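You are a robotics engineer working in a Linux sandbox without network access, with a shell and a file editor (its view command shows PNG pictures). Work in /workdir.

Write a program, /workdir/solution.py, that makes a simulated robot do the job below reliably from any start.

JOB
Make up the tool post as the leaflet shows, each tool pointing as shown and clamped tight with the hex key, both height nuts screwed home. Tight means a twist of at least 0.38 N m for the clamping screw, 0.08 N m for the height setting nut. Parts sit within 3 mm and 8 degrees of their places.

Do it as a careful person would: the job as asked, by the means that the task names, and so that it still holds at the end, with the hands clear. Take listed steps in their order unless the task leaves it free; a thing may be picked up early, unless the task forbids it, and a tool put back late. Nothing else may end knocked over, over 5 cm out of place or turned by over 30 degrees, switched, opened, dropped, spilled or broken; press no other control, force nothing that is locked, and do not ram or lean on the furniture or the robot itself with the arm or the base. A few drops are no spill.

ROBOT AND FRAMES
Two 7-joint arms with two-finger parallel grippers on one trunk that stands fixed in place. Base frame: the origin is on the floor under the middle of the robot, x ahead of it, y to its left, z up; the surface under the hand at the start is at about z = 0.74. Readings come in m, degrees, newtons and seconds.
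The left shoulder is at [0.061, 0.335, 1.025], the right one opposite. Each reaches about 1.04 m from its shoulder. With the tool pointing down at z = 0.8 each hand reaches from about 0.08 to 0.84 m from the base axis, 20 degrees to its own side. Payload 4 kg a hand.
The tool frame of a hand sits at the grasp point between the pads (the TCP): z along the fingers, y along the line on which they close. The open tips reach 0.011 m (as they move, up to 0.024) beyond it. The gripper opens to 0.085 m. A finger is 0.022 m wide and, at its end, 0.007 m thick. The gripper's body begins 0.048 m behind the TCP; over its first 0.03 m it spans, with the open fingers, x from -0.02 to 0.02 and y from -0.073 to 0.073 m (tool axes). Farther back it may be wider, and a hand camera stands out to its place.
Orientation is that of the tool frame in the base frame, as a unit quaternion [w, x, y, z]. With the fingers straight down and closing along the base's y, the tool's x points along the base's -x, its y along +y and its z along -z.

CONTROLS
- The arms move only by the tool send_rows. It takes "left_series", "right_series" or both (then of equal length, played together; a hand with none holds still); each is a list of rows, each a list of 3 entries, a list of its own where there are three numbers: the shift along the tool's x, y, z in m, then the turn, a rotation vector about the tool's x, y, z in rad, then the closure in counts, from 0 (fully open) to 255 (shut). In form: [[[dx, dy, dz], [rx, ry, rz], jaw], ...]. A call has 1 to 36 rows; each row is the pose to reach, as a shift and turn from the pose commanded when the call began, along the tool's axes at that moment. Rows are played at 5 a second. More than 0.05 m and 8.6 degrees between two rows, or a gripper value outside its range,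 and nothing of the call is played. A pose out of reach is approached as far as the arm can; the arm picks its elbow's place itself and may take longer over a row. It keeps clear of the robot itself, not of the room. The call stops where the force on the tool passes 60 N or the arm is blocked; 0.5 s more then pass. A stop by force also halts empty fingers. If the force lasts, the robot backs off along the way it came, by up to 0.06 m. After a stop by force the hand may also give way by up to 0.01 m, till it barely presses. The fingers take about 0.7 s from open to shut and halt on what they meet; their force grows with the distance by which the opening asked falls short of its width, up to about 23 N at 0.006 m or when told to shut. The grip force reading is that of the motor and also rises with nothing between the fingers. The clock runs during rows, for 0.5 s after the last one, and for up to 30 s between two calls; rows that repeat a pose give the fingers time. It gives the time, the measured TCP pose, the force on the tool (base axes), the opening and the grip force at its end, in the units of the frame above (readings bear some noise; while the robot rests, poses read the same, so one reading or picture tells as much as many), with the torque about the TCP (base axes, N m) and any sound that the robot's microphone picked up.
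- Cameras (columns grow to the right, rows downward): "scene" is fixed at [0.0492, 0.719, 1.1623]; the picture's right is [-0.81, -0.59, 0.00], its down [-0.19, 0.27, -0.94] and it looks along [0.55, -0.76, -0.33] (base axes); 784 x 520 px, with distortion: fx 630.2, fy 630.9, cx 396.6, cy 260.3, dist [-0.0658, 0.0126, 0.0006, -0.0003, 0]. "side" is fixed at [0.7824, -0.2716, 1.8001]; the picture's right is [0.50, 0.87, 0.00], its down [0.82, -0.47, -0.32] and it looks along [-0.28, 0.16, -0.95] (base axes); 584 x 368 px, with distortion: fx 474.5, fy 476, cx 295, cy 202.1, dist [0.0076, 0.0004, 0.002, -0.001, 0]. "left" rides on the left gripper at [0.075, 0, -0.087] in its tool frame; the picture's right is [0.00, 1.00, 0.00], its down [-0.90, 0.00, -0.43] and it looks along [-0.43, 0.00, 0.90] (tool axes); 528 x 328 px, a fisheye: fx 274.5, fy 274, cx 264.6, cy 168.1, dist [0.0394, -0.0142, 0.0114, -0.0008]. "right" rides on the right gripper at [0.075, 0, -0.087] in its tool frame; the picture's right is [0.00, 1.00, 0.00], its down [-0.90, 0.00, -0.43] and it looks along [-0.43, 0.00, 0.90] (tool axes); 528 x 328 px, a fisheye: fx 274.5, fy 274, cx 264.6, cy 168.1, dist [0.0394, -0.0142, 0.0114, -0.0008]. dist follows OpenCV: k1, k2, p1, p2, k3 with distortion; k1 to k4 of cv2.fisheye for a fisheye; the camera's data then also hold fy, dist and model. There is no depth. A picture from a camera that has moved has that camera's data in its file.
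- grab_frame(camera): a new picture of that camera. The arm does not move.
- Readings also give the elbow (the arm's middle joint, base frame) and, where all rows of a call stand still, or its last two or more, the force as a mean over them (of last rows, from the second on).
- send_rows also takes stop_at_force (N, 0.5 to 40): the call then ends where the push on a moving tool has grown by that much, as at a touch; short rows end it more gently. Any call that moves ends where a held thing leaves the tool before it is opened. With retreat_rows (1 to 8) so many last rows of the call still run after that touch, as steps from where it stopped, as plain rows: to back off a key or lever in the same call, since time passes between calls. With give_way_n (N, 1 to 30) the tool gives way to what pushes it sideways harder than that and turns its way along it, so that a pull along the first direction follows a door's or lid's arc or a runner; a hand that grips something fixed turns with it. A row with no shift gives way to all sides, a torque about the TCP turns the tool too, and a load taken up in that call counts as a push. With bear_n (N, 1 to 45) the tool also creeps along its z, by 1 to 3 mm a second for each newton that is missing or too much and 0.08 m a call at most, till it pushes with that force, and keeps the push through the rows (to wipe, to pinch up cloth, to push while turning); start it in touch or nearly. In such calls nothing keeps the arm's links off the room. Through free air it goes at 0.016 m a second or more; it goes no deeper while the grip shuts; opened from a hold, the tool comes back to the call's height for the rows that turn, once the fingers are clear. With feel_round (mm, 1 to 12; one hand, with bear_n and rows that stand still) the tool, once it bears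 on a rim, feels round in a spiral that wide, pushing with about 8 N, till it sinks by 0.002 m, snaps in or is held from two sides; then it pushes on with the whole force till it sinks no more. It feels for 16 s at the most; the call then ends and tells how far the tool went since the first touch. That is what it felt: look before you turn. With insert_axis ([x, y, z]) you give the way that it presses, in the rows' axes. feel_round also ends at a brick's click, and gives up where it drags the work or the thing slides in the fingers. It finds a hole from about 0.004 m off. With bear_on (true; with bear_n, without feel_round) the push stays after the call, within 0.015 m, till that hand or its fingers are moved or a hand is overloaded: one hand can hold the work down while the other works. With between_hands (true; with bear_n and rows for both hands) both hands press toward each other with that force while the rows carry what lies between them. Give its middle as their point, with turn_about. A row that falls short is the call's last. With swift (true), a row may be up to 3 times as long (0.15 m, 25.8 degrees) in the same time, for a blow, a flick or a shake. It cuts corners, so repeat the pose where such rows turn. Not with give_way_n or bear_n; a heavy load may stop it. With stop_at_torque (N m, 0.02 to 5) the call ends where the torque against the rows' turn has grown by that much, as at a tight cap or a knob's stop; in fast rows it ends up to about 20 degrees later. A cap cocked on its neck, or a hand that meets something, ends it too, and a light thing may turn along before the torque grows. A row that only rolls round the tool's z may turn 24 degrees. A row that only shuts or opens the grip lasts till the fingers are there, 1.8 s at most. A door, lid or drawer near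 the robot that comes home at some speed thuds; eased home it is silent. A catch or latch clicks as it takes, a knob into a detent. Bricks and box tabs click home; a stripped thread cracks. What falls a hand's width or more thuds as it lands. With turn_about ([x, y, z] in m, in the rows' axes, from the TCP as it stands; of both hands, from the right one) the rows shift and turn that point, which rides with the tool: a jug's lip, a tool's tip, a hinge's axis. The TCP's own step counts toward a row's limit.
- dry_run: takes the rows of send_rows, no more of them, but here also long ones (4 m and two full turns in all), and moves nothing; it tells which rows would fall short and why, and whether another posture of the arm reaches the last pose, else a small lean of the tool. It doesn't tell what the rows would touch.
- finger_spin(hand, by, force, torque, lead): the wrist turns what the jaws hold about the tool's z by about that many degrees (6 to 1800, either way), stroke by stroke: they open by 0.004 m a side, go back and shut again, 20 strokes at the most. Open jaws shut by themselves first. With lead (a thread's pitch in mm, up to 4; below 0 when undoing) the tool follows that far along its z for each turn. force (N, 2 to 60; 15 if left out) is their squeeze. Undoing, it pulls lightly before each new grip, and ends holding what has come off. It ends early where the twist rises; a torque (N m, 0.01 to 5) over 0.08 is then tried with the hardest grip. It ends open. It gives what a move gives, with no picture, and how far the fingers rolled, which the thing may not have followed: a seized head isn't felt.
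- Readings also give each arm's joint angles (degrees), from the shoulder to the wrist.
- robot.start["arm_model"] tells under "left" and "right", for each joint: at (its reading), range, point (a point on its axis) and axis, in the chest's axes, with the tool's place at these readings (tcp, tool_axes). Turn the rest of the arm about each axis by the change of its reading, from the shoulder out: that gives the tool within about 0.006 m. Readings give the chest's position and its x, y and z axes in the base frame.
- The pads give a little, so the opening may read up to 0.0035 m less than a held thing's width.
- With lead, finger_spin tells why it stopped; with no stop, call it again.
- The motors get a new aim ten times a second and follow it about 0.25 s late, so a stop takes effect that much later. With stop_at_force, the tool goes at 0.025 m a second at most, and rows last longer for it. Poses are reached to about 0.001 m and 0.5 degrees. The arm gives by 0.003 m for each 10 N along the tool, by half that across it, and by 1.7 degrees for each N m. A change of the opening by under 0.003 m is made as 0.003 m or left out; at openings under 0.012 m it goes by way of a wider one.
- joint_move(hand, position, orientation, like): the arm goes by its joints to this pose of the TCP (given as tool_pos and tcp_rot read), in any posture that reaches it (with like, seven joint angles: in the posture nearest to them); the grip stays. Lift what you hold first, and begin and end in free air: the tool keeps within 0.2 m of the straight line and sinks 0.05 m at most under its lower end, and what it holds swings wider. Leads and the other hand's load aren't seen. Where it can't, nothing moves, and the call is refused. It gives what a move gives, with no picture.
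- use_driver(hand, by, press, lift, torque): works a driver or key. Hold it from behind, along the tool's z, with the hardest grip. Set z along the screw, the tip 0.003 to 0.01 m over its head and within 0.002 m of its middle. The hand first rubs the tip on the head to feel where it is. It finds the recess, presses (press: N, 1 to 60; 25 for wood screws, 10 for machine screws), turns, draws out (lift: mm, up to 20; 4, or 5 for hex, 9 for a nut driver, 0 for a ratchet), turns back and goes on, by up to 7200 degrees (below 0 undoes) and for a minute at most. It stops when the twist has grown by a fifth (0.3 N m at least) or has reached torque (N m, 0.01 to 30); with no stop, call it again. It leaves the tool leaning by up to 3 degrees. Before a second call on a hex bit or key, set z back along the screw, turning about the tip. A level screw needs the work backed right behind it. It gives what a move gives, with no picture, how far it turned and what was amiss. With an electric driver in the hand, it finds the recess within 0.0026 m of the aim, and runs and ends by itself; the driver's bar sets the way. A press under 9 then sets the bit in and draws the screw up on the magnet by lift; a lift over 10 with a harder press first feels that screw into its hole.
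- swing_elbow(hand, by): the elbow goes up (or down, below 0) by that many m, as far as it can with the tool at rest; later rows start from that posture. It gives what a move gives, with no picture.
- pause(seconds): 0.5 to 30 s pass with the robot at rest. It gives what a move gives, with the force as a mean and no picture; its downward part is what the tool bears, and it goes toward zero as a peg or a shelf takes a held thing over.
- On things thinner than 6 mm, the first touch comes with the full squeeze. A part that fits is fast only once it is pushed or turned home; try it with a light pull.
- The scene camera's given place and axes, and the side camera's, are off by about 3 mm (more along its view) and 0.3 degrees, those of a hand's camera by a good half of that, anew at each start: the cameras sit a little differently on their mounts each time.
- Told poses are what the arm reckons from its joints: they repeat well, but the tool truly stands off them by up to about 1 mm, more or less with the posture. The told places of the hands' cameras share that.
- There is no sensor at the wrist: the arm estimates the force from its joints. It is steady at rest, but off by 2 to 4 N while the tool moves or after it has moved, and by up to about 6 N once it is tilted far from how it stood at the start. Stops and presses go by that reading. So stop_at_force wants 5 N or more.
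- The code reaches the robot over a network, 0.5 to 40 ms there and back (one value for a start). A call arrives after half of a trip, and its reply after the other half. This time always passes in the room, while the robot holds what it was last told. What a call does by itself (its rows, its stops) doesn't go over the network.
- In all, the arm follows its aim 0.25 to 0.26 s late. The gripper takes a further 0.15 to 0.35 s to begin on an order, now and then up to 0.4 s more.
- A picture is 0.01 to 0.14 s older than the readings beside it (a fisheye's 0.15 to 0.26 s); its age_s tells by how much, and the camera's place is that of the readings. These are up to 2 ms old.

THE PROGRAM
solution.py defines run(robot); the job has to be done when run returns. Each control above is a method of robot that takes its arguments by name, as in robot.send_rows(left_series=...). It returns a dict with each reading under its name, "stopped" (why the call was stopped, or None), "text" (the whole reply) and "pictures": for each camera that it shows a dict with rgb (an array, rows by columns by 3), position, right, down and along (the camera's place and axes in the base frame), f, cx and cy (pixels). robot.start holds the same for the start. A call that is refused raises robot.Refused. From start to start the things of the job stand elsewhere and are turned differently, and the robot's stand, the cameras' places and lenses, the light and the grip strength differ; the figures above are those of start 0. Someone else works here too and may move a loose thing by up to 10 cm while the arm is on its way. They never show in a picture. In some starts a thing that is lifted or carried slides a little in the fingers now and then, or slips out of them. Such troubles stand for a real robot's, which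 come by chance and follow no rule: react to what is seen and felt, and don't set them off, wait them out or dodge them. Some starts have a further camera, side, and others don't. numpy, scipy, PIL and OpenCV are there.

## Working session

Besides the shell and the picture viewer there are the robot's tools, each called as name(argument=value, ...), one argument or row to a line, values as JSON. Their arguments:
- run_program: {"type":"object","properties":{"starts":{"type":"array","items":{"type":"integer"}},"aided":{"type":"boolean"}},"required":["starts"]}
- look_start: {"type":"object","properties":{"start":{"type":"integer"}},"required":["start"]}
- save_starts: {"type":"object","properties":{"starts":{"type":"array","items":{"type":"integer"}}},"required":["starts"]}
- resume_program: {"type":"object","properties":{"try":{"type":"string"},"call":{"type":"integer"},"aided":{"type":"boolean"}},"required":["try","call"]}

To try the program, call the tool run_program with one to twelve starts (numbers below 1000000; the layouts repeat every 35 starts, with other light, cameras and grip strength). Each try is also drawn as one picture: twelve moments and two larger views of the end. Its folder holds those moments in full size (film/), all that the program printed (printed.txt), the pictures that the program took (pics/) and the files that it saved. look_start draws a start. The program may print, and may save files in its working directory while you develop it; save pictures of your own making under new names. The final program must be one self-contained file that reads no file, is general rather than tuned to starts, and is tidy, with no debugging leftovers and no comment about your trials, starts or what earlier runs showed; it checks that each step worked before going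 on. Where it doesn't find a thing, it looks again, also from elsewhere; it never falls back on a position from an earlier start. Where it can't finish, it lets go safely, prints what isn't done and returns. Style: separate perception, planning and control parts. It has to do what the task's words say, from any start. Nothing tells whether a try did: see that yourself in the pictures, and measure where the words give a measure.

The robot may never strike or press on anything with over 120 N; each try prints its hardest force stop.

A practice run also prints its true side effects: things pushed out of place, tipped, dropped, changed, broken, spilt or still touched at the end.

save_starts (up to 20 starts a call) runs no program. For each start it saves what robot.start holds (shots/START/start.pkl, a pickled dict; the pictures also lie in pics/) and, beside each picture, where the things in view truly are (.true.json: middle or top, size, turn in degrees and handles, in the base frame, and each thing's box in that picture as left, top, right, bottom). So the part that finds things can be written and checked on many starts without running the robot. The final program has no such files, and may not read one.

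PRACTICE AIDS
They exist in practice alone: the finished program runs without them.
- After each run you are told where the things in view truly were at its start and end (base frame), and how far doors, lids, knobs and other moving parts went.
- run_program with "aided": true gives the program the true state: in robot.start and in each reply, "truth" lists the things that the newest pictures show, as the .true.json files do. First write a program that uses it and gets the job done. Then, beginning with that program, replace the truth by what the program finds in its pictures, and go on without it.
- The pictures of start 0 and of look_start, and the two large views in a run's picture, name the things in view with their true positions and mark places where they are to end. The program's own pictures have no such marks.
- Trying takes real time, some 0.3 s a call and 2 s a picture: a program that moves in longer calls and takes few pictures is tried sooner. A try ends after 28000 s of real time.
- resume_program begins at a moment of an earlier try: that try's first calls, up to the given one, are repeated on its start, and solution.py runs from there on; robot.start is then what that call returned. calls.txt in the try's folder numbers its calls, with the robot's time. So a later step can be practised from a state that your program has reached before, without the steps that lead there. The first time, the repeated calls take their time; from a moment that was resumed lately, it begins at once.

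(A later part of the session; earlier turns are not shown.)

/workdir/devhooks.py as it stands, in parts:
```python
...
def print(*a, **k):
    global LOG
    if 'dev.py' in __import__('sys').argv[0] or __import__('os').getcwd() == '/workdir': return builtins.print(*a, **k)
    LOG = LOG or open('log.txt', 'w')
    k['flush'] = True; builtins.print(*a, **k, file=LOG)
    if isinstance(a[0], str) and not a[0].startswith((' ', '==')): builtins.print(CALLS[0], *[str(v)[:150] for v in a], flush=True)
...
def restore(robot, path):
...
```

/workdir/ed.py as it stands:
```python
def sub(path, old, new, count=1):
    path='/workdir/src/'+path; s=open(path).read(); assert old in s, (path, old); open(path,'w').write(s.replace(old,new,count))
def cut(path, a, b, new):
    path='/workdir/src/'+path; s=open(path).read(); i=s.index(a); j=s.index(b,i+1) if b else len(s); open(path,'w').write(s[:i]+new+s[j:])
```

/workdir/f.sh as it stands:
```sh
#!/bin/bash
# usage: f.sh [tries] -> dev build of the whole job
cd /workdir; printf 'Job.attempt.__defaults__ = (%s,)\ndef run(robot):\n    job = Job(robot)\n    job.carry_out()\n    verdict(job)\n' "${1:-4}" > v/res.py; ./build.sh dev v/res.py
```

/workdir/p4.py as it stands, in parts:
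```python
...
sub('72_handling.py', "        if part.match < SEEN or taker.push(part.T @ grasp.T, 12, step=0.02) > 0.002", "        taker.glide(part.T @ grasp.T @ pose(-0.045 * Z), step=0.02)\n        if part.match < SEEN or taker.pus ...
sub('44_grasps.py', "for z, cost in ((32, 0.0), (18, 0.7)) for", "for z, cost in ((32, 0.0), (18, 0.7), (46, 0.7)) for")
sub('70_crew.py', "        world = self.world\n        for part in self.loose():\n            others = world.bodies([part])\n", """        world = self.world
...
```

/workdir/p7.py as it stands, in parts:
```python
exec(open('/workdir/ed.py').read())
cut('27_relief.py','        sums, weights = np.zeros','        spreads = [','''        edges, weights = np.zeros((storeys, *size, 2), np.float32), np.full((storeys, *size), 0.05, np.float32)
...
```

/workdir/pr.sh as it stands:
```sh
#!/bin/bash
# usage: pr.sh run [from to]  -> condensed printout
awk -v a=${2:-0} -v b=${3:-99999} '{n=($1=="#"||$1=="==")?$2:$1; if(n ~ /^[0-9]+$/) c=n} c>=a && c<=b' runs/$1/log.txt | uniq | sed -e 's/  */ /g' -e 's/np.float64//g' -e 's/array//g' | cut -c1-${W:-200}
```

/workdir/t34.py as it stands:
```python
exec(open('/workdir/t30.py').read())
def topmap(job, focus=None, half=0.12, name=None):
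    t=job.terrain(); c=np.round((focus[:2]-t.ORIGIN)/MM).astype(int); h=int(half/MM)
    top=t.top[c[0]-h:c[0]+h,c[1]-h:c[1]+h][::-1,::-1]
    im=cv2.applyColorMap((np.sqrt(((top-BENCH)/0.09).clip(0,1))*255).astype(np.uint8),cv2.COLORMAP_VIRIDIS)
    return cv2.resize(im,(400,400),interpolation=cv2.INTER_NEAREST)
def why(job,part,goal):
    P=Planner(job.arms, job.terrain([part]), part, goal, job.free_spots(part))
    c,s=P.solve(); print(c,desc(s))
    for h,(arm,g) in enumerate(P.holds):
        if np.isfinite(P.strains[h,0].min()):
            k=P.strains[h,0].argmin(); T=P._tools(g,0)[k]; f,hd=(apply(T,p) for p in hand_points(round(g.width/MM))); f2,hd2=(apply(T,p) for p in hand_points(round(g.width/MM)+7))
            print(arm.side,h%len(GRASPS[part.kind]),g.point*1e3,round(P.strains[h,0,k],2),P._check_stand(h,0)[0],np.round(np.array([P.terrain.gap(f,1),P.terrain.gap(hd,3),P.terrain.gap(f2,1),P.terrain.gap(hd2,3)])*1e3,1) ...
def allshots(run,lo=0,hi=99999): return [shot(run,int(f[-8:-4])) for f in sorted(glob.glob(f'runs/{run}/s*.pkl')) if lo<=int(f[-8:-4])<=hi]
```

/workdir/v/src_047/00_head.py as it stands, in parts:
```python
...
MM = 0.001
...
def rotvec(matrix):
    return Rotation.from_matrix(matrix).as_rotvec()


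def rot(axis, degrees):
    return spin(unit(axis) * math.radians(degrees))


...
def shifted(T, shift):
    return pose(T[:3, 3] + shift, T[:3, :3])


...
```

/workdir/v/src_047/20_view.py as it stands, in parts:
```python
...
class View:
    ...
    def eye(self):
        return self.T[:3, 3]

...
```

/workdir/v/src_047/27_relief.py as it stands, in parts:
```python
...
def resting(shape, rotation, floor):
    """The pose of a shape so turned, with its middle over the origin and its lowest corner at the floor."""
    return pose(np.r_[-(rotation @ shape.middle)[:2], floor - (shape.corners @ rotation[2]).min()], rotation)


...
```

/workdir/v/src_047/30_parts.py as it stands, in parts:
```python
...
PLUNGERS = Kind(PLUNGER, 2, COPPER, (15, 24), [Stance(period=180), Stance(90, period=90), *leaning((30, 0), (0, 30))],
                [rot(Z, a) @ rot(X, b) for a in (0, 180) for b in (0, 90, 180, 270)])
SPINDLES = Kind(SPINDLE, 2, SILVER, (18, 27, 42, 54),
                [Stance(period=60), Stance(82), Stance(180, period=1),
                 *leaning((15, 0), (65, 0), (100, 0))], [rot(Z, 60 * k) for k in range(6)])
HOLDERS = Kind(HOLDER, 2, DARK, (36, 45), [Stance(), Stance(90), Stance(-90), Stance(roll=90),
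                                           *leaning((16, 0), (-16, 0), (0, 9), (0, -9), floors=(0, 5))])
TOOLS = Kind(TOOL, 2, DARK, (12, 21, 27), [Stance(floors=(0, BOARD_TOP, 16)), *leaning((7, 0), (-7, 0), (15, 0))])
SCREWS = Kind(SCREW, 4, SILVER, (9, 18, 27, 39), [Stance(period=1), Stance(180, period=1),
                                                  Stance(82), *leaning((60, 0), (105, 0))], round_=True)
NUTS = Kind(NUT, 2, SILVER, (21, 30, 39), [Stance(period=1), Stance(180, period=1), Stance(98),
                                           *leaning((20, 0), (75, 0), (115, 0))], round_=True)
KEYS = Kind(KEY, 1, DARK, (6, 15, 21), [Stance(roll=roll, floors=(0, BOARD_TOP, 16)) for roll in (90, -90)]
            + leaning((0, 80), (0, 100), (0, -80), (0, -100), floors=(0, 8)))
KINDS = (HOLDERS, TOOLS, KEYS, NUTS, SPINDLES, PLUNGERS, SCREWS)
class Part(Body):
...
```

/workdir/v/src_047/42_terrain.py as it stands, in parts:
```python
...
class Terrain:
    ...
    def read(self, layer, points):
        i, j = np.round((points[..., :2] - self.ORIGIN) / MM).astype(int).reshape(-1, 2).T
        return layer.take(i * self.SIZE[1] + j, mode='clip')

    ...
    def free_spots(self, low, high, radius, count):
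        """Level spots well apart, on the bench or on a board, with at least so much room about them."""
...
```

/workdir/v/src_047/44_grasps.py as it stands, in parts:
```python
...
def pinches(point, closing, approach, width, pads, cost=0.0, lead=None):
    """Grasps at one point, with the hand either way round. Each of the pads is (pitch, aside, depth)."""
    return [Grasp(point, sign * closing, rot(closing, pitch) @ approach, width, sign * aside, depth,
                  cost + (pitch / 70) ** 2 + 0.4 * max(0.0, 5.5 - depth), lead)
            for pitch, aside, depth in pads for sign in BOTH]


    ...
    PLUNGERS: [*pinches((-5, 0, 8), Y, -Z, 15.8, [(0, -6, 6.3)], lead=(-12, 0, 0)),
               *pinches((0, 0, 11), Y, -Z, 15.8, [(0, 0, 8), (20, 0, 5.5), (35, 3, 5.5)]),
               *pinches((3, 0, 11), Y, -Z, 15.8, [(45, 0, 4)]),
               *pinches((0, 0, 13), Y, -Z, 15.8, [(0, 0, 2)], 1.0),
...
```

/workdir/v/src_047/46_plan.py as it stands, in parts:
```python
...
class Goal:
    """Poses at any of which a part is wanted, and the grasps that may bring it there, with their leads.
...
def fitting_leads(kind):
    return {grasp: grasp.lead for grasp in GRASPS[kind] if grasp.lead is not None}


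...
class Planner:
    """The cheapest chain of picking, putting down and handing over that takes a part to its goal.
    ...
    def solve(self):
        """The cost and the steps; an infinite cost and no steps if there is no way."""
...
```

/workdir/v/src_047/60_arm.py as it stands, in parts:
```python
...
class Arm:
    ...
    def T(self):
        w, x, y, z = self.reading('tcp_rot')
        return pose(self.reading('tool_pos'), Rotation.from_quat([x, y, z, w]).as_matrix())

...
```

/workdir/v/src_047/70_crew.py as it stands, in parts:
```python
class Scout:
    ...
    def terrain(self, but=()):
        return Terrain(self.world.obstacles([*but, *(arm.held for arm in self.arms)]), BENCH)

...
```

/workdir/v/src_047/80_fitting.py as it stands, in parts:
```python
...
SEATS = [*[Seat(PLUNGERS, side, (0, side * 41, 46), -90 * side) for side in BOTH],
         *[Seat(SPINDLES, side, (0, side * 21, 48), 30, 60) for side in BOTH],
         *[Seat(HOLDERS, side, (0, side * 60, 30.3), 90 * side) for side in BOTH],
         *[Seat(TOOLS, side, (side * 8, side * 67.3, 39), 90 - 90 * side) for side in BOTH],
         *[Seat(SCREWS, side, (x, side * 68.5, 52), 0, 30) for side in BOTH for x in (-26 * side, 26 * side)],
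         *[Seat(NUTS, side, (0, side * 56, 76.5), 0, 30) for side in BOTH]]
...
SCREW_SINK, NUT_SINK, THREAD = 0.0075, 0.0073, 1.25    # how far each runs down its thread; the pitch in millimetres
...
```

```bash
cd /workdir && cat src/30_parts.py
```

```text
# Tints: a range of brightness and a range of warmth.
DARK, COPPER, SILVER = ((-3, -0.15), (-0.4, 0.3)), ((-1, 0.5), (0.55, 2)), ((-0.6, 1.5), (-0.1, 0.35))
WOOD, GOLD = ((-0.3, 2), (0.3, 2)), ((-0.3, 2), (0.55, 3))
BUSY = 0.055


class Kind:
    """A sort of loose part: how many there are, how they look and lie, and the turns that leave them the same."""

    def __init__(self, shape, count, tints, heights, lies, twins=(np.eye(3),), round_=False):
        self.shape, self.name, self.count, self.tints, self.stances = shape, shape.name, count, tints, lies
        self.heights = heights
        self.twins = [turned(np.eye(4), rotation, shape.middle) for rotation in twins]
        self.round = round_
        self.seen = 0.32 if tints is SILVER else 0.42    # close pictures show at least this share of its edges

    def tinted(self, tints):
        """Whether these tints, one for each view, may be those of such a part."""
        (darkest, brightest), (coldest, warmest) = self.tints
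        return len(tints) > 0 and in_range(np.median(tints, 0), ((darkest - 0.4, brightest + 0.1), (coldest - 0.1, warmest + 0.1)))


def leaning(*slants, floors=(0, BOARD_TOP)):
    return [Stance(pitch, roll, floors=floors, leaning=True) for pitch, roll in slants]


PLUNGERS = Kind(PLUNGER, 2, COPPER, (15, 24), [Stance(period=180), Stance(90, period=90), *leaning((30, 0), (0, 30))],
                [rot(Z, a) @ rot(X, b) for a in (0, 180) for b in (0, 90, 180, 270)])
SPINDLES = Kind(SPINDLE, 2, SILVER, (18, 27, 42, 54),
                [Stance(period=60), Stance(82), Stance(180, period=1),
                 *leaning((15, 0), (65, 0), (100, 0))], [rot(Z, 60 * k) for k in range(6)])
HOLDERS = Kind(HOLDER, 2, DARK, (36, 45), [Stance(), Stance(90), Stance(-90), Stance(roll=90),
                                           *leaning((16, 0), (-16, 0), (0, 9), (0, -9), floors=(0, 5))])
TOOLS = Kind(TOOL, 2, DARK, (12, 21, 27), [Stance(floors=(0, BOARD_TOP, 16)), *leaning((7, 0), (-7, 0), (15, 0))])
SCREWS = Kind(SCREW, 4, SILVER, (9, 18, 27, 39), [Stance(period=1), Stance(180, period=1),
                                                  Stance(82), *leaning((60, 0), (105, 0))], round_=True)
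NUTS = Kind(NUT, 2, SILVER, (21, 30, 39), [Stance(period=1), Stance(180, period=1), Stance(98),
                                           *leaning((20, 0), (75, 0), (115, 0))], round_=True)
KEYS = Kind(KEY, 1, DARK, (6, 15, 21), [Stance(roll=roll, floors=(0, BOARD_TOP, 16)) for roll in (90, -90)]
            + leaning((0, 80), (0, 100), (0, -80), (0, -100), floors=(0, 8)))
KINDS = (HOLDERS, TOOLS, KEYS, NUTS, SPINDLES, PLUNGERS, SCREWS)


class Part(Body):
    def __init__(self, kind, T):
        super().__init__(kind.shape, T)
        self.kind, self.match, self.evidence = kind, 0.0, 0.0
        self.seat = None    # where on the block it has been fitted
        self.views = []     # close views of it as it lies now
        self.failures = collections.Counter()    # of the grasps that were tried on it


def best_views(views, body, count, others=()):
    """The views that show most of a body."""
    points = apply(body.T, body.shape.middle + 0.5 * (body.shape.skin[::max(1, len(body.shape.skin) // 12)] - body.shape.middle))
    worth = []
    for view in views:
        seen = view.contains(view.project(points))
        seen[seen] = ~view.hidden(points[seen], others)
        worth.append(seen.mean() / np.linalg.norm(view.eye - body.middle) ** 2)
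    return [views[k] for k in np.argsort(worth)[::-1][:count] if worth[k] > 0.3 * max(worth)]


def refit(body, views, shift_mm, turn_degrees, others=(), reaches=(4, 2.5, 1.5), slack=0.3):
    """Fit a body to the views; gives the covariance. The cameras may give way by `slack` millimetres meanwhile."""
    moves = Freedom(pose(body.middle), shift_mm, turn_degrees)
    links = [Link(body, view, [moves], [Freedom(None, slack, slack / 10)], others) for view in views]
    spread = adjust(links, reaches)[:6, :6] if links else np.eye(6)
    body.match, body.evidence = agreement(body, views, others)
    for link in links:
        link.view.T = link.view_start
    return spread


def flat_pose(part, others, bench):
    """The pose near its own in which a part lies flat on the bench, on a board or in a socket; None if it leans."""
    up = part.T[2, :3]
    ups = [twin[:3, :3] @ stance.rotation[2] for stance in part.kind.stances if not stance.leaning for twin in part.kind.twins]
    if part.kind.tints is SILVER:
        ups = [math.hypot(*u[:2]) * level(heading(up)) + u[2] * Z for u in ups]
    nearest = min(ups, key=lambda u: angle(u, up))
    T = turned(part.T, spin(swing(part.T[:3, :3] @ nearest, Z)), part.middle)
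    socketed = any(np.linalg.norm((T - socket)[:2, 3]) < 0.004 for body in others for _, socket in sockets_of(body))
    drops = bench + MM * np.array([SOCKET_FLOOR] if socketed else [0, BOARD_TOP, 16]) - apply(T, part.shape.corners)[:, 2].min()
    drop = drops[np.argmin(abs(drops))]
    return shifted(T, drop * Z) if angle(nearest, up) < 7 and abs(drop) < 0.003 else None


def refine(part, views, others, bench):
    """Fit a part to close views, lying flat unless it looks clearly better otherwise."""
    free = Part(part.kind, part.T)
    refit(free, views, 2, 4, others, (6, 4, 2.5, 1.5))
    flats = [Part(part.kind, T) for T in (flat_pose(part, others, bench), flat_pose(free, others, bench)) if T is not None]
    for flat in flats:
        refit(flat, views, (2, 2, 0.1), (0.1, 0.1, 4), others, (5, 3, 1.5))
    doubt = 0.08 if borne(free, others, bench, 0.0015) else 0.4
    best = max([free, *flats], key=lambda p: p.match - doubt * (p is free))
    part.T, part.match = best.T, best.match


def locate(part, views, others, bench):
    """Refine a part's pose, also from starts round about it, lest the fit cling to a shadow."""
    rivals = [Part(part.kind, shifted(part.T, 0.006 * level(azimuth))) for azimuth in range(0, 360, 60)]
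    for fit in (part, *rivals):
        refine(fit, views, others, bench)
    best = max([part, *rivals], key=lambda fit: fit.match + 0.03 * (fit is part))
    part.T, part.match = best.T, best.match


def gauge_grip(part, tool, grasp, grip, views, others, shift_mm=(0.4, 0.7, 0.25), swing_degrees=0.5):
    """Fit a held part to pictures, from a guess of its pose in the tool frame.

    The shifts are level between the pads, across them, and down. The part's size in a picture may not set its distance.
    """
    fit = Part(part.kind, tool @ grip)
    moves = Freedom(pose(apply(fit.T, grasp.point), frame(downhill(tool), tool[:3, 1])), shift_mm, (0.5, swing_degrees, 0.7))
    links = [Link(fit, view, [moves], [Freedom(pose(view.eye, frame(fit.middle - view.eye, tool[:3, 1])), (0, 0, 3), 0)],
                  others) for view in views]
    adjust(links, (5, 3, 2, 1.5))
    fit.match = agreement(fit, views, others)[0]
    for link in links:
        link.view.T = link.view_start
    return fit


def downhill(tool):
    """The steepest way down in the plane of the pads."""
    return unit(tool[2, 1] * tool[:3, 1] - Z)


def gauge_slide(part, tool, grasp, grip, views, others):
    """The likeliest fit of a held part that has slid down between the pads, or swung about them."""
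    fits = []
    for drop, turn in itertools.product((0, 3, 6, 9), (0, -6, 6, -13, 13, -22, 22)):
        slid = shifted(turned(grip, rot(Y, turn), apply(grip, grasp.point)), drop * MM * downhill(tool) @ tool[:3, :3])
        fits.append(gauge_grip(part, tool, grasp, slid, views, others, (0.5, 0.7, 1.2), 2))
        fits[-1].match -= 0.004 * abs(turn)
    return max(fits, key=lambda fit: fit.match)


def find_head(view, T):
    """The middle of the top of a screw that stands about at the pose T; None if the view does not show it."""
    top = Body(SCREW_TOP, T)
    refit(top, [view], (1.5, 1.5, 0.01), 0.01, (), (5, 3, 2, 1.5), slack=0.01)
    return apply(top.T, 0.028 * Z) if top.match > 0.5 else None


def find_turn(view, T):
    """By how much the head of a spindle is turned from the pose T; 30 degrees, the most, if the view does not show it."""
    tops = [Body(SPINDLE_TOP, T @ pose(rotation=rot(Z, yaw))) for yaw in (-20, 0, 20)]
    for top in tops:
        refit(top, [view], (1.5, 1.5, 0.01), (0.01, 0.01, 12), (), (5, 3, 2, 1.5))
    best = max(tops, key=lambda top: top.match)
    note('turn', wrap(6 * heading((inverse(T) @ best.T)[:3, 0])) / 6, best.match)
    return wrap(6 * heading((inverse(T) @ best.T)[:3, 0])) / 6 if best.match > 0.45 else 30


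def find_key_tip(views, guess):
    """Where the key's dark end stands out beyond the pads, in the tool frame and level with the guess; or None."""
    corners = np.array([(1.73, -3, -12), (1.73, -3, 0), (3.46, 0, 0), (1.73, 3, 0), (1.73, 3, -12)]) * MM
    rim = np.linspace(corners[:-1], corners[1:], 10, axis=1)[:, 1:-1]
    pads = np.linspace([(11, -4.1, 8), (11, 4.1, 8)], [(11, -4.1, 22), (11, 4.1, 22)], 8, axis=1) * MM
    outward = np.array([-Y, level(-30), level(30), Y, -Y, Y])[:, None] * 0.6 * MM
    tips = guess + grid_points((-0.004, 0.004), (-0.0025, 0.0025), 0.1 * MM, 0).reshape(-1, 1, 1, 3)
    points, scores = np.concatenate([tips + rim, tips * Y + pads], 1), 0
    for view in views:
        outer, inner = (view.sample(view.tint, view.project(apply(view.tool, points + s * outward)).reshape(len(tips), -1, 2))
                        for s in BOTH)
        scores = scores + (outer - inner)[..., 0].clip(-0.5, 0.8).reshape(points.shape[:3]).mean(2) / len(views)
    best = scores.sum(1).argmax()
    note('tip', tips[best, 0, 0] / MM, scores[best])
    return tips[best, 0, 0] if scores[best, 1:3].mean() > 0.2 else None


def agreement(body, views, others=()):
    """The share of a body's edges that the pictures show, and their length in millimetres beyond chance."""
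    traces = [Trace(body, view, 2, others) for view in views]
    fresh = [view.fresh[tuple(np.round(t.pixels).astype(int).T[::-1])] for view, t in zip(views, traces)]
    total = sum(t.length @ f for t, f in zip(traces, fresh))
    if total < 20:
        return 0.0, 0.0
    share = sum(t.match() * f @ t.length for t, f in zip(traces, fresh)) / total
    return share, (share - 0.3) * np.mean([f.sum() for f in fresh]) * body.shape.step / MM


def tint_of(body, views, others=()):
    """The tint of a body's surface in each view that shows it."""
    tints = []
    for view in views:
        points = apply(body.T, body.shape.skin)
        points = points[view.contains(view.project(points))]
        points = points[~view.hidden(points, [body, *others])]
        if len(points) > 3:
            tints.append(np.median(view.sample(view.tint, view.project(points)[None])[0], 0))
    return np.array(tints).reshape(-1, 2)


def overlap(a, b):
    """How deep two bodies reach into each other; below zero, the gap between them."""
    if np.linalg.norm(a.middle - b.middle) > a.shape.radius + b.shape.radius + 0.005:
        return -0.005
    points = apply(inverse(b.T) @ a.T, a.shape.bulk)
    depth = -b.shape.depth(points)
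    for hole in b.shape.holes:
        depth = np.minimum(depth, hole.depth(points))
    return depth.max()


def borne(body, others, bench, play):
    """Whether a body rests on something and reaches into nothing, give or take the play."""
    deepest = max(bench - apply(body.T, body.shape.corners)[:, 2].min(), *[overlap(body, other) for other in others])
    return abs(deepest) < play


def find_fixture(relief, views, shape, cells, yaws, others=()):
    """A thing that stands flat on the bench at one of the cells; None if there is none."""
    bodies = []
    for T, _ in search(relief, shape, Stance(floors=[0]), cells, 3, yaws):
        bodies.append(Body(shape, pose(np.r_[T[:2, 3], relief.bench], rot(Z, heading(T[:3, 0])))))
        refit(bodies[-1], best_views(views, bodies[-1], 5, others), (3, 3, 0.3), (0, 0, 2), others)
    best = max(bodies, key=lambda body: body.match, default=None)
    return best if best and best.match > 0.35 else None


def insert_shows(tool, views, others):
    """Above zero if the views show a golden spot where this pose of a tool has its insert, below zero if they don't."""
    vote = 0.0
    for view in views:
        points = apply(tool.T, INSERT)
        points = points[view.contains(view.project(points))]
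        points = points[~view.hidden(points, [tool, *others])]
        if len(points) > 2:
            gold = view.sample(view.warm_spots, view.project(points)[None])[0]
            vote += len(points) / len(INSERT) * (2 * np.clip(gold / 0.25, 0, 1).mean() - 1)
    return vote


def settle_tool(tool, views, others):
    """Tell which end of a tool is the point and which face bears the gold insert."""
    variants = []
    for flip, roll in itertools.product((0, 180), (0, 90, 180, 270)):
        T = tool.T @ turned(np.eye(4), rot(Z, flip) @ rot(X, roll), TOOL.middle)
        slid = [Body(TOOL_TIPS, T @ pose(x * MM * X)) for x in np.arange(-12, 13, 1.5)]
        variant = Part(TOOLS, max(slid, key=lambda tips: agreement(tips, views[:3], others)[0]).T)
        refit(variant, views, 1.5, 2, others, (3, 1.5))
        worth = variant.match + agreement(Body(TOOL_TIPS, variant.T), views, others)[0]
        variants.append((worth + 0.3 * np.clip(insert_shows(variant, views, others), -1.5, 1.5), variant))
    tool.T = max(variants, key=lambda item: item[0])[1].T


def explain(kinds, relief, views, cells, others):
    """The part that best explains what is seen above a patch of cells, or None."""
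    best = None
    for slanted in (False, True):
        for kind in kinds:
            for stance in (s for s in kind.stances if s.leaning == slanted):
                most = 1 if stance.period < 100 else 4 if kind.tints is SILVER and not slanted else 2
                for T, _ in search(relief, kind.shape, stance, cells, most,
                                   possible=lambda T: borne(Body(kind.shape, T), others, relief.bench, 0.0035)):
                    part = Part(kind, T)
                    shown = best_views(views, part, 5, others)
                    refit(part, shown, stance.shift_mm, stance.turn_degrees, others)
                    part.worth = part.evidence * part.match * (0.8 if slanted else 1)
                    if (part.match > 0.42 and (best is None or part.worth > best.worth)
                            and borne(part, others, relief.bench, 0.003) and kind.tinted(tint_of(part, shown, others))):
                        best = part
        if best and best.match > (0.55 if best.kind.tints is SILVER else 0.7):
            break
    if best and best.kind is TOOLS:
        settle_tool(best, best_views(views, best, 6, others), others)
    return best


def sockets_of(body):
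    """The sockets of a board: the kind of part that each takes, and the pose of that part in it."""
    return [(SPINDLES if bore > 10 else SCREWS, body.T @ pose(np.array([SOCKET_X, side * y, SOCKET_FLOOR]) * MM))
            for side, shape in BOARDS.items() if body.shape is shape for y, _, _, bore in SOCKETS]


def in_sockets(board, views, others):
    """The parts that stand in the sockets of a board."""
    for kind, T in sockets_of(board):
        parts = [Part(kind, T @ pose(rotation=rot(Z, yaw))) for yaw in ((0,) if kind.round else (0, 15, 30, 45))]
        shown = [] if any(overlap(parts[0], o) > 0.002 for o in others) else best_views(views, parts[0], 5, others)
        for part in parts:
            refit(part, shown, (0.7, 0.7, 0.3), (0.5, 0.5, 8), others)
        part = max(parts, key=lambda p: p.match)
        if part.match > 0.45 and kind.tinted(tint_of(part, shown, others)):
            yield part


def find_parts(wanted, views, known, bench, low, high, areas):
    """Find so many parts of each kind; the large ones first."""
    for view in views:
        view.discount([])
    found = [part for board in known for part in in_sockets(board, views, known)
             if wanted.get(part.kind) and between(part.middle, low, high)]
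    for group, radius in (((HOLDERS, TOOLS, KEYS), 0.06), ((PLUNGERS,), 0.016), ((NUTS, SPINDLES, SCREWS), 0.02)):
        counts = {kind: wanted.get(kind, 0) - sum(p.kind is kind for p in found) for kind in group}
        counts = {kind: count for kind, count in counts.items() if count > 0}
        if counts:
            for view in views:
                view.discount([*known, *found], areas)
            found += find_group(counts, radius, Relief(views, bench, low, high, 20), views, [*known, *found])
    for view in views:
        view.discount([])
    return found


def find_group(counts, radius, relief, views, known):
    """Find parts of kinds that look alike, in patches of that radius, from the busiest on."""
    kinds, parts = list(counts), []
    cells = relief.cells(sorted({h for kind in kinds for h in kind.heights}), kinds[0].tints, BUSY, round(radius / 0.003))
    cells = cells[outside(cells, [body for body in known if body.shape not in SLABS])]
    for _ in range(2 * sum(counts.values()) + 8):
        if not len(cells) or all(sum(p.kind is k and p.match > 0.5 for p in parts) >= counts[k] for k in kinds):
            break
        weights = relief.busy_at(cells)
        crowd = cKDTree(cells).query_ball_point(cells, radius / 3)
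        distance = np.linalg.norm(cells - cells[np.argmax([weights[near].sum() for near in crowd])], axis=1)
        part = explain(kinds, relief, views, cells[distance < radius], [*known, *parts])
        keep = distance > radius / 2
        if part:
            parts.append(part)
            keep = (distance > radius / 10) & outside(cells, [part], radius / 3)
        cells = cells[keep]
    parts.sort(key=lambda part: -part.worth)
    return [part for kind in kinds for part in [p for p in parts if p.kind is kind][:counts[kind]]]


def outside(cells, bodies, margin=0.004):
    """Which cells of the bench lie clear of the bodies, as seen from above."""
    clear = np.ones(len(cells), bool)
    for body in bodies:
        clear &= cKDTree(apply(body.T, body.shape.skin)[:, :2]).query(cells[:, :2])[0] > margin
    return clear
```

```bash
cd /workdir && grep -n "class Stance" -A22 src/27_relief.py; grep -n "def resting" -A6 src/*.py | head -20; cat devhooks.py | head -120
```

```text
146:class Stance:
147-    """A way to lie, up to the yaw: flat on one of some floors, or leaning at about such a slant."""
148-
149-    def __init__(self, pitch=0, roll=0, period=360, floors=(0, BOARD_TOP), leaning=False):
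150-        self.rotation, self.period = rot(Y, pitch) @ rot(X, roll), period
151-        self.floors, self.leaning = np.array(floors) * MM, leaning
152-        self.shift_mm, self.turn_degrees = ((2, 2, 2), (6, 6, 4)) if leaning else ((2, 2, 0.4), (0.5, 0.5, 4))
153-
154-
155-@functools.cache
156-def sketch_of(shape, stance):
157-    return Sketch(shape, stance.rotation, below=0.08 if shape is LEAFLET else np.inf)
158-
159-
160-def search(relief, shape, stance, cells, most, yaws=range(360), possible=lambda T: True):
161-    """The likeliest poses of a shape in a stance above the cells, with their scores."""
162-    sketch = sketch_of(shape, stance)
163-    size = np.linalg.norm((sketch.points - shape.middle) @ stance.rotation[:2].T, axis=1).max()
164-    yaws = yaws[:stance.period:max(1, round(math.degrees(3.5 * MM / size)))]
165-    found = []
166-    for floor in stance.floors:
167-        poses = [resting(shape, rot(Z, yaw) @ stance.rotation, floor) for yaw in yaws]
168-        scores = np.array([relief.scan(sketch, T, cells) for T in poses])
src/27_relief.py:141:def resting(shape, rotation, floor):
src/27_relief.py-142-    """The pose of a shape so turned, with its middle over the origin and its lowest corner at the floor."""
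src/27_relief.py-143-    return pose(np.r_[-(rotation @ shape.middle)[:2], floor - (shape.corners @ rotation[2]).min()], rotation)
src/27_relief.py-144-
src/27_relief.py-145-
src/27_relief.py-146-class Stance:
src/27_relief.py-147-    """A way to lie, up to the yaw: flat on one of some floors, or leaning at about such a slant."""
--
src/46_plan.py:52:def resting_leads(kind):
src/46_plan.py-53-    return dict.fromkeys(GRASPS[kind], np.eye(4))
src/46_plan.py-54-
src/46_plan.py-55-
src/46_plan.py:56:def resting_places(kind, spots):
src/46_plan.py-57-    return [shifted(resting(kind.shape, rot(Z, yaw) @ rotation, 0), spot)
src/46_plan.py-58-            for spot in spots for rotation in RESTS[kind] for yaw in range(0, 360, 30)]
src/46_plan.py-59-
src/46_plan.py-60-
src/46_plan.py-61-Step = collections.namedtuple('Step', 'action arm grasp T')
src/46_plan.py-62-


import pickle, time, os, re
np.set_printoptions(precision=2, suppress=True, linewidth=200)
_call = Arm.call
import builtins
LOG = None
def print(*a, **k):
    global LOG
    if 'dev.py' in __import__('sys').argv[0] or __import__('os').getcwd() == '/workdir': return builtins.print(*a, **k)
    LOG = LOG or open('log.txt', 'w')
    k['flush'] = True; builtins.print(*a, **k, file=LOG)
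    if isinstance(a[0], str) and not a[0].startswith((' ', '==')): builtins.print(CALLS[0], *[str(v)[:150] for v in a], flush=True)
def verdict(job):
    if job.world.home is None or 'truth' not in job.robot.start: return
    seen = {}
    for arm in job.arms:
        try: views = job.close_views(arm, job.world.block.middle, 1, 0.26)
        except Trouble: continue
        for v in views:
            for t in v.truth or []: seen[t['name'], tuple(np.round(t['centre'], 2))] = t
    job.let_be()
    block = [t for t in seen.values() if 'block' in t['name']]
    spindles = [t for t in seen.values() if 'spindle' in t['name'] and abs(t['centre'][2] - 0.81) < 0.01]
    B = job.world.block.T
    if block: B = pose([*block[0]['centre'][:2], BENCH], B[:3, :3])
    elif len(spindles) == 2: B = pose([*np.mean([t['centre'][:2] for t in spindles], 0), BENCH], B[:3, :3])
    out = []
    for seat in SEATS[2:]:
        c = apply(B @ seat.T, seat.kind.shape.corners); c = (c.min(0) + c.max(0)) / 2
        ts = [t for t in seen.values() if seat.kind.name in t['name'] and ('holder' in t['name']) == (seat.kind is HOLDERS) and 'board' not in t['name']]
        t = min(ts, key=lambda t: np.linalg.norm(t['centre'] - c), default=None)
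        if t is None: out.append(seat.name[4:] + ' unseen'); continue
        d = (t['centre'] - c) @ B[:3, :3] / MM
        turn = 0 if seat.kind.round else min(abs(wrap(t['yaw'] - heading((B @ T)[:3, 0]) - {TOOLS: 90}.get(seat.kind, 0))) for T in seat.poses) if seat.kind is not SPINDLES else abs((t['yaw'] - heading(B[:3, 0])) % 60 - 30)
        if np.linalg.norm(d) > 2.2 or turn > 5 or t['tilt'] > 3: out.append('%s %s turn %d tilt %d' % (seat.name[4:], np.round(d, 1), turn, t['tilt']))
    print('VERDICT', 'fine' if not out else out, 'wall', round(time.time() - T0))
SHOTS = []
CALLS = [0]
T0 = time.time()
def look(self, name=''):
    r = self.robot.grab_frame(camera=self.side); pic = r['pictures'][self.side]
    CALLS[0] += 1
    pickle.dump({'pic': pic, 'side': self.side, 'T': self.T, 'width': self.width, 'name': name, 'mount': self.mount}, open('s%04d.pkl' % CALLS[0], 'wb'))
    v = self.view(pic); v.number = CALLS[0]; v.truth = r.get('truth')
    return v
def call(self, control, **a):
    CALLS[0] += 1
    try:
        return _call(self, control, **a)
    except Trouble as e:
        if 'refused' in str(e): CALLS[0] -= 1
        raise
    finally:
        r = self.readings
        ex = [l for l in r['text'].split('\n') if l and not l.startswith(('left_', 'right_', 'chest', 't:')) and 'joints allow' not in l]
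        ex = [l.split('; the commanded')[0].replace('the force on the tool changed by as much as was asked', 'force') for l in ex]
        if ex: print('  #', CALLS[0], r.get('t'), control, ex, self.force)
Arm.look, Arm.call = look, call
GLOBALS = {'block': BLOCK, 'rest': REST, 'leaflet': LEAFLET, 'L': BOARDS[1], 'R': BOARDS[-1], **{'shape ' + k.name: k.shape for k in KINDS}, **{'kind ' + k.name: k for k in KINDS},
           **{s.name: s for s in SEATS}, **{f'grasp {k.name} {i}': g for k in KINDS for i, g in enumerate(GRASPS[k])}}
CLASSES = {c.__name__: c for c in (Job, Arm, World, Body, Part, Reach)}
def save(job, name, step=None):
    ids = {id(v): k for k, v in GLOBALS.items()}; ids[id(job.robot)] = 'robot'; ids.update({id(c): 'class ' + n for n, c in CLASSES.items()}); ids[id(job.arms[0].readings)] = 'readings'
    class P(pickle.Pickler):
        def persistent_id(self, o): return 'view' if isinstance(o, View) else ids.get(id(o))
    with open(name + '.state', 'wb') as f: P(f).dump((job, CALLS[0], step, {k: v for k, v in job.arms[0].readings.items() if k not in ('pictures', 'truth')}))
def restore(robot, path):
    readings = {}
    class U(pickle.Unpickler):
        def persistent_load(self, k): return {'robot': robot, 'view': None, 'readings': readings}[k] if k in ('robot', 'view', 'readings') else CLASSES[k[6:]] if k.startswith('class ') else GLOBALS[k]
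    job, CALLS[0], step, old = U(open('/workdir/runs/' + path + '.state', 'rb')).load()
    readings.update(old)
    if robot: readings.update(robot.start)
    for p in job.world.parts: p.views = []
    job.step = step
    if not hasattr(job.world, 'key_home'): job.world.key_home = getattr(job, 'key_home', None); job.key_used = job.world.key_home is not None
    return job
def resume(robot, path, last=None):
    job = restore(robot, path)
    names = [n for n, _ in job.steps()]
    if last:
        steps = job.steps()[:names.index(last) + 1]; job.steps = lambda: steps
    job.carry_out(names.index(job.step))
    if not last: verdict(job)
def show(view, bodies, name, half=None, size=400):
    uv = view.project(apply(bodies[0].T, bodies[0].shape.corners)); c = (uv.min(0) + uv.max(0)) / 2; h = half or max((uv.max(0) - uv.min(0)).max() / 2 * 1.5, 30)
    s = size / 2 / h; M = np.array([[s, 0, size / 2 - s * c[0]], [0, s, size / 2 - s * c[1]]])
    im = cv2.warpAffine(view.rgb[:, :, ::-1].copy(), M, (size, size), flags=cv2.INTER_CUBIC); im = (255 * (im / 255.) ** 0.7).astype(np.uint8)
    for b in bodies[:1] + [b for b in bodies[1:] if np.linalg.norm(b.middle - bodies[0].middle) < 0.12]:
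        t = Trace(b, view, 2, [o for o in bodies if o is not b])
        for p, k in zip(t.pixels, t.match()): cv2.circle(im, tuple(np.round((s * (p - c) + size / 2) * 16).astype(int).tolist()), 14, (0, int(255 * k), int(255 * (1 - k))), -1, cv2.LINE_AA, 4)
    cv2.putText(im, '%d %s' % (CALLS[0], name), (3, 14), 0, 0.5, (0, 255, 255), 1)
    cv2.imwrite('o%04d_%s.jpg' % (CALLS[0], name.replace(' ', '_')), im)
def desc(steps): return ' | '.join('%s %s g%d tilt%d'%(s.action,s.arm.side[0],[k for k in GRASPS.values() if s.grasp in k][0].index(s.grasp),angle((s.T@s.grasp.T)[:3,2],-Z))+(' @%s'%np.round(s.T[:3,3],2) if s.action in('put','pass') else '') for s in steps)
def note(name, *values, view=None, bodies=(), steps=None, job=None):
    if job:
        drift(job)
        print('==', CALLS[0], *values, 't', job.arms[0].readings['t'], 'wall', round(time.time() - T0), 'cpu', round(time.process_time()), flush=True)
        steps = vars(job).pop('steps', None)
        if values[0] in dict(job.steps()): save(job, 'c%04d' % CALLS[0], values[0])
        if steps: job.steps = steps
        return
    if view is not None and getattr(view, 'truth', None) and name != 'block':
        b = bodies[0]; c = apply(b.T, b.shape.corners); c = (c.min(0) + c.max(0)) / 2
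        ts = [t for t in view.truth if {'ends': 'tool'}.get(b.shape.name, b.shape.name) in t['name'] and ('holder' in t['name']) == (b.shape.name == 'holder') and 'board' not in t['name']]
        if ts:
            t = min(ts, key=lambda t: np.linalg.norm(t['centre'] - c))
            values = (*values, 'TRUE', (t['centre'] - c) / MM, 'yaw', t['yaw'], round(heading(b.T[:3, 0])), 'tilt', t['tilt'], round(angle(b.T[:3, 2], Z), 1))
    print('  ', CALLS[0], name, *[round(float(v), 2) if isinstance(v, (float, np.floating)) else v for v in values], desc(steps) if steps else '', flush=True)
    if view is not None: show(view, bodies, name)
def truth(arm, name, radius=0.12):
    r = arm.robot.grab_frame(camera=arm.side); CALLS[0] += 1
    for t in r.get('truth') or []:
        if name in t['name'] and np.linalg.norm(np.array(t['centre'][:2]) - arm.T[:2, 3]) < radius: print('   truth', t['name'], t['centre'], t['yaw'], t['tilt'])
def nearest(w, kind, xy):
    return min((p for p in w.parts if p.kind is kind), key=lambda p: np.linalg.norm(p.middle[:2] - xy))
def rel(crew, T): return (inverse(crew.world.block.T) @ T)[:3, 3] / MM
def at(crew, x, y, z, yaw=0): return crew.world.block.T @ pose(np.array([x, y, z]) * MM, rot(Z, yaw))
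DRIFT = {}
```

```bash
cd /workdir && python3 - <<'EOF'
exec(open('/workdir/ed.py').read())
sub('44_grasps.py',"""[(0, 0, 8), (20, 0, 5.5), (35, 3, 5.5)]),
               *pinches((3, 0, 11), Y, -Z, 15.8, [(45, 0, 4)]),""","""[(0, 0, 8), (20, 0, 5.5)]),
               *pinches((2.5, 0, 12.3), Y, -Z, 15.8, [(45, 0, 3.5)]),""")
EOF
cat > t61.py <<'EOF'
exec(open('/workdir/t34.py').read())
import sys
job=restore(None,'047_start8/'+sorted(os.path.basename(f)[:-6] for f in glob.glob('runs/047_start8/*.state'))[2])
w=job.world; w.parts=[]
print(w.block.T[:3,3],[b.middle for b in w.fixtures])
block=w.block.T
def goal_for(seat):
    k=seat.kind; leads=fitting_leads(k); h=0
    via={PLUNGERS:0.017*seat.side*Y,SPINDLES:0.035*Z,HOLDERS:0.047*Z,TOOLS:np.array([32, seat.side * 8, 63]) * MM,SCREWS:0.017*Z,NUTS:0.013*Z}[k]
    if k is TOOLS: leads={g:l for g,l in leads.items() if g.point[0]*-seat.side>0}
    h={SCREWS:SCREW_SINK+MM,NUTS:NUT_SINK}.get(k,0)
    return Goal([shifted(block@T,h*Z) for T in seat.poses],leads,block[:3,:3]@via)
rng=np.random.default_rng(0)
extra={TOOLS:[rot(X,90),rot(X,180),rot(X,-90)],HOLDERS:[rot(X,-90)],SCREWS:[],NUTS:[],SPINDLES:[],PLUNGERS:[]}
for k in KINDS:
    if k is KEYS: continue
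    for R,leaning_ in [(s.rotation,s.leaning) for s in k.stances]+[(R,False) for R in extra[k]]:
        out=[]
        for i in range(4):
            seat=[s for s in SEATS if s.kind is k][-(i%2)]
            part=Part(k,np.eye(4)); w.parts=[]
            spots=job.free_spots(part); spot=spots[rng.integers(min(6,len(spots)))]
            part.T=shifted(resting(k.shape,rot(Z,rng.uniform(0,360))@R,0),spot); w.parts=[part]
            c,s=Planner(job.arms, job.terrain([part]), part, goal_for(seat), job.free_spots(part)).solve()
            out.append('%.1f/%d'%(c,len(s)))
        print(k.name,np.round(np.degrees(rotvec(R))),leaning_,out,flush=True)
EOF
./build.sh >/dev/null; ./f.sh 6; time python3 t61.py
```

```text
2961 solution.py
[0.67 0.03 0.74] [array([0.66, 0.28, 0.76]), array([ 0.66, -0.21,  0.76]), array([0.51, 0.04, 0.75])]
holder [0. 0. 0.] False ['0.0/2', '0.2/2', '0.3/2', '0.3/2']
holder [ 0. 90.  0.] False ['15.8/6', '15.0/6', '15.4/6', '15.1/6']
holder [  0. -90.   0.] False ['15.1/6', '15.6/6', '15.3/6', '15.1/6']
holder [90.  0.  0.] False ['7.6/4', '5.8/4', '1.0/2', '6.0/4']
holder [ 0. 16.  0.] True ['0.9/2', '1.2/2', '0.7/2', '0.8/2']
holder [  0. -16.   0.] True ['0.7/2', '0.9/2', '5.8/4', '0.8/2']
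holder [9. 0. 0.] True ['0.3/2', '0.1/2', '0.2/2', '0.8/2']
holder [-9.  0.  0.] True ['0.1/2', '0.3/2', '0.4/2', '0.1/2']
holder [-90.   0.   0.] False ['8.0/4', '14.6/6', '8.1/4', '1.0/2']
tool [0. 0. 0.] False ['1.8/2', '0.9/2', '1.6/2', '3.3/2']
tool [0. 7. 0.] True ['6.6/4', '1.4/2', '6.6/4', '0.9/2']
tool [ 0. -7.  0.] True ['1.9/2', '1.3/2', '6.6/4', '1.8/2']
tool [ 0. 15.  0.] True ['6.6/4', '6.4/4', '7.1/4', '3.1/2']
tool [90.  0.  0.] False ['8.2/3', '8.0/3', '8.2/3', '8.0/3']
tool [180.   0.   0.] False ['8.4/3', '8.0/3', '13.3/5', '7.6/3']
tool [-90.   0.   0.] False ['13.6/5', '7.9/3', '8.9/3', '7.9/3']
nut [0. 0. 0.] False ['5.0/4', '0.4/2', '5.0/4', '0.9/2']
nut [  0. 180.   0.] False ['12.0/6', '12.3/6', '12.1/6', '12.3/6']
nut [ 0. 98.  0.] False ['5.8/4', '6.6/4', '5.4/4', '11.6/6']
nut [ 0. 20.  0.] True ['5.2/4', '0.9/2', '0.0/2', '0.3/2']
nut [ 0. 75.  0.] True ['6.0/4', '6.0/4', '5.3/4', '5.6/4']
nut [  0. 115.   0.] True ['6.1/4', '12.6/6', '9.1/4', '6.2/4']
spindle [0. 0. 0.] False ['0.1/2', '0.1/2', '0.1/2', '0.1/2']
spindle [ 0. 82.  0.] False ['1.2/2', '1.4/2', '1.3/2', '1.9/2']
spindle [  0. 180.   0.] False ['inf/0', 'inf/0', 'inf/0', 'inf/0']
spindle [ 0. 15.  0.] True ['0.1/2', '0.1/2', '0.1/2', '0.1/2']
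spindle [ 0. 65.  0.] True ['1.2/2', '1.2/2', '0.4/2', '0.3/2']
spindle [  0. 100.   0.] True ['9.1/4', '7.9/4', '8.1/4', '8.1/4']
plunger [0. 0. 0.] False ['8.0/4', '3.9/2', '8.0/4', '3.9/2']
plunger [ 0. 90.  0.] False ['9.3/4', '9.4/4', '9.3/4', '9.3/4']
plunger [ 0. 30.  0.] True ['8.0/4', '8.4/4', '8.1/4', '4.0/2']
plunger [30.  0.  0.] True ['8.3/4', '8.1/4', '8.4/4', '8.1/4']
screw [0. 0. 0.] False ['0.2/2', '0.2/2', '0.9/2', '0.2/2']
screw [  0. 180.   0.] False ['9.3/4', '9.3/4', '9.3/4', '9.3/4']
screw [ 0. 82.  0.] False ['1.0/2', '2.3/2', '4.1/2', '0.9/2']
screw [ 0. 60.  0.] True ['1.3/2', '0.9/2', '1.0/2', '1.1/2']
screw [  0. 105.   0.] True ['10.6/4', '9.0/4', '9.8/4', '9.5/4']
real	0m47.448s
user	0m45.292s
sys	0m2.309s
```

```bash
cd /workdir && W=230 ./pr.sh 047_start13 270 380 | head -80
```

```text
 276 inspect holder [-0.36 1.49 -0.28] 0.74 TRUE [-0.36 -3.41 -0.52] yaw -86.0 80 tilt 90 90.1 
 276 plan holder 15.63 pick l g50 tilt45 | put l g50 tilt45 @[0.56 0.12 0.78] | pick r g41 tilt45 | put r g41 tilt45 @[0.54 0.13 0.74] | pick r g2 tilt18 | place r g2 tilt18
 280 hover [-0.35 -0.76 0.21] 0.65 TRUE [-0.05 -2.8 -0.85] yaw -86.0 36 tilt 90 90.1 
 282 took 37.9 37.5 29.7 
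 284 gauge [ 0.5 0.47 -0.07] [-0.24 0.8 0.26] 0.78 TRUE [ 0.3 -2.19 -1.57] yaw 165.0 38 tilt 91 90.4 
 284 plan holder 12.52 put l g50 tilt45 @[0.56 0.12 0.78] | pick r g41 tilt45 | put r g41 tilt45 @[0.54 0.13 0.74] | pick r g2 tilt18 | place r g2 tilt18
 288 gauge [0.09 0.56 0.1 ] [ 1.06 -0.23 0.16] 0.76 TRUE [-2.8 4.53 -1.25] yaw 60.0 59 tilt 91 90.8 
 292 plan holder 0.51 pick r g3 tilt71 | place r g3 tilt18
 301 inspect holder [ 0.78 1.52 -0.18] 0.66 TRUE [-3.28 3.7 0.24] yaw 61.0 61 tilt 90 89.6 
 301 plan holder 0.52 pick r g3 tilt71 | place r g3 tilt18
 305 hover [-0.84 0.01 -0.2 ] 0.66 TRUE [-2.31 3.86 0.13] yaw 61.0 61 tilt 90 90.0 
 307 took 7.6 7.3 29.9 
 309 slid? 0.23 0.38 
 309 gauge [-10.22 0.16 3.96] [ 0.36 -12.58 -0.94] 0.38 TRUE [-14.84 7.76 -4.69] yaw 61.0 62 tilt 30 77.0 
 309 plan holder 0.3 place r g3 tilt18
 314 block [-0.83 0.81 0. ] 0.68 
 314 slid? 0.2 0.22 
 314 gauge [-0.22 -0.42 -0.04] [ 0.44 -0.23 -0.96] 0.2 TRUE [-8.4 1.17 0.13] yaw -76.0 -89 tilt 4 0.9 
 # 316 525.5 send_rows ['stopped in row 4 (right hand): force'] [ 0.2 -1. -3.8]
 316 insert [ -0.56 -59.94 77.12] 40.82 
 # 317 536.9 send_rows ['the right tool went since the first touch: [-0.0022, -0.0007, -0.0088]', 'stopped in row 10 (right hand): it sank and bears again, or is held from two sides'] [ 4.4 -1. -1.1]
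 317 felt [ -2.84 -61.2 68.35] 32.05 
 # 318 538.2 send_rows ['stopped in row 4 (right hand): force'] [ 3.7 -1.4 -0.8]
 # 319 539.4 send_rows ['stopped in row 3 (right hand): force'] [ 3.5 -2. -0.8]
 # 320 548.4 send_rows ['the right tool went since the first touch: [-0.0005, -0.0001, -0.0004]', 'stopped in row 10 (right hand): it sank and bears again, or is held from two sides'] [ 2. -0.5 -2.1]
 320 felt [ -2.05 -60.98 68.06] 31.76 
 # 321 549.6 send_rows ['stopped in row 3 (right hand): force'] [ 1.2 -0.3 -2.7]
 # 322 550.8 send_rows ['stopped in row 3 (right hand): force'] [ 0.8 -0.2 -3.1]
fit the right holder: the holder did not go in
== 324 fit the right holder 1 t 552.3 wall 573 cpu 99
 324 plan holder 0.3 place r g3 tilt18
 328 block [-0.3 0.36 0. ] 0.7 
 328 slid? 0.3 0.4 
 328 gauge [0.55 1.48 0.24] [-0.64 -0.15 -0.82] 0.3 TRUE [-5.66 -1.22 -4.78] yaw -86.0 -89 tilt 3 0.8 
 # 330 559.1 send_rows ['stopped in row 3 (right hand): force'] [ 0.2 0.1 -3.5]
 330 insert [ -0.2 -60.33 81.1 ] 44.8 
 # 331 573.1 send_rows ['the right tool went since the first touch: [0.0003, -0.0062, -0.0052]', 'stopped in row 10 (right hand): it sank and bears again, or is held from two sides'] [-0.2 -0.4 -3.3]
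 331 felt [ 0.16 -67.03 76.2 ] 39.9 
 # 332 574.3 send_rows ['stopped in row 3 (right hand): force'] [-0.1 0.6 -5.6]
 # 333 575.8 send_rows ['stopped in row 5 (right hand): force'] [ 0.1 0.4 -4.8]
 # 334 577.1 send_rows ['stopped in row 4 (right hand): force'] [ 0.4 0.7 -5.3]
 # 335 586.1 send_rows ['the right tool went since the first touch: [0.0031, 0.0043, -0.0053]', 'stopped in row 10 (right hand): it sank and bears again, or is held from two sides'] [ 1.2 0.4 -3.4]
 335 felt [ 3.67 -62. 65.56] 29.26 
 # 336 588.1 send_rows ['stopped in row 7 (right hand): force'] [ 6.3 2.5 -9.2]
 # 337 589.7 send_rows ['stopped in row 3 (right hand): force'] [ 5.7 1.9 -4.4]
 # 338 590.8 send_rows ['stopped in row 4 (right hand): the held thing left the tool'] [-0.8 -0.3 -1.3]
fit the right holder: a holder is not where it should be
== 339 fit the right holder 2 t 590.8 wall 609 cpu 100
 360 found [] {'holder': 1} 
```

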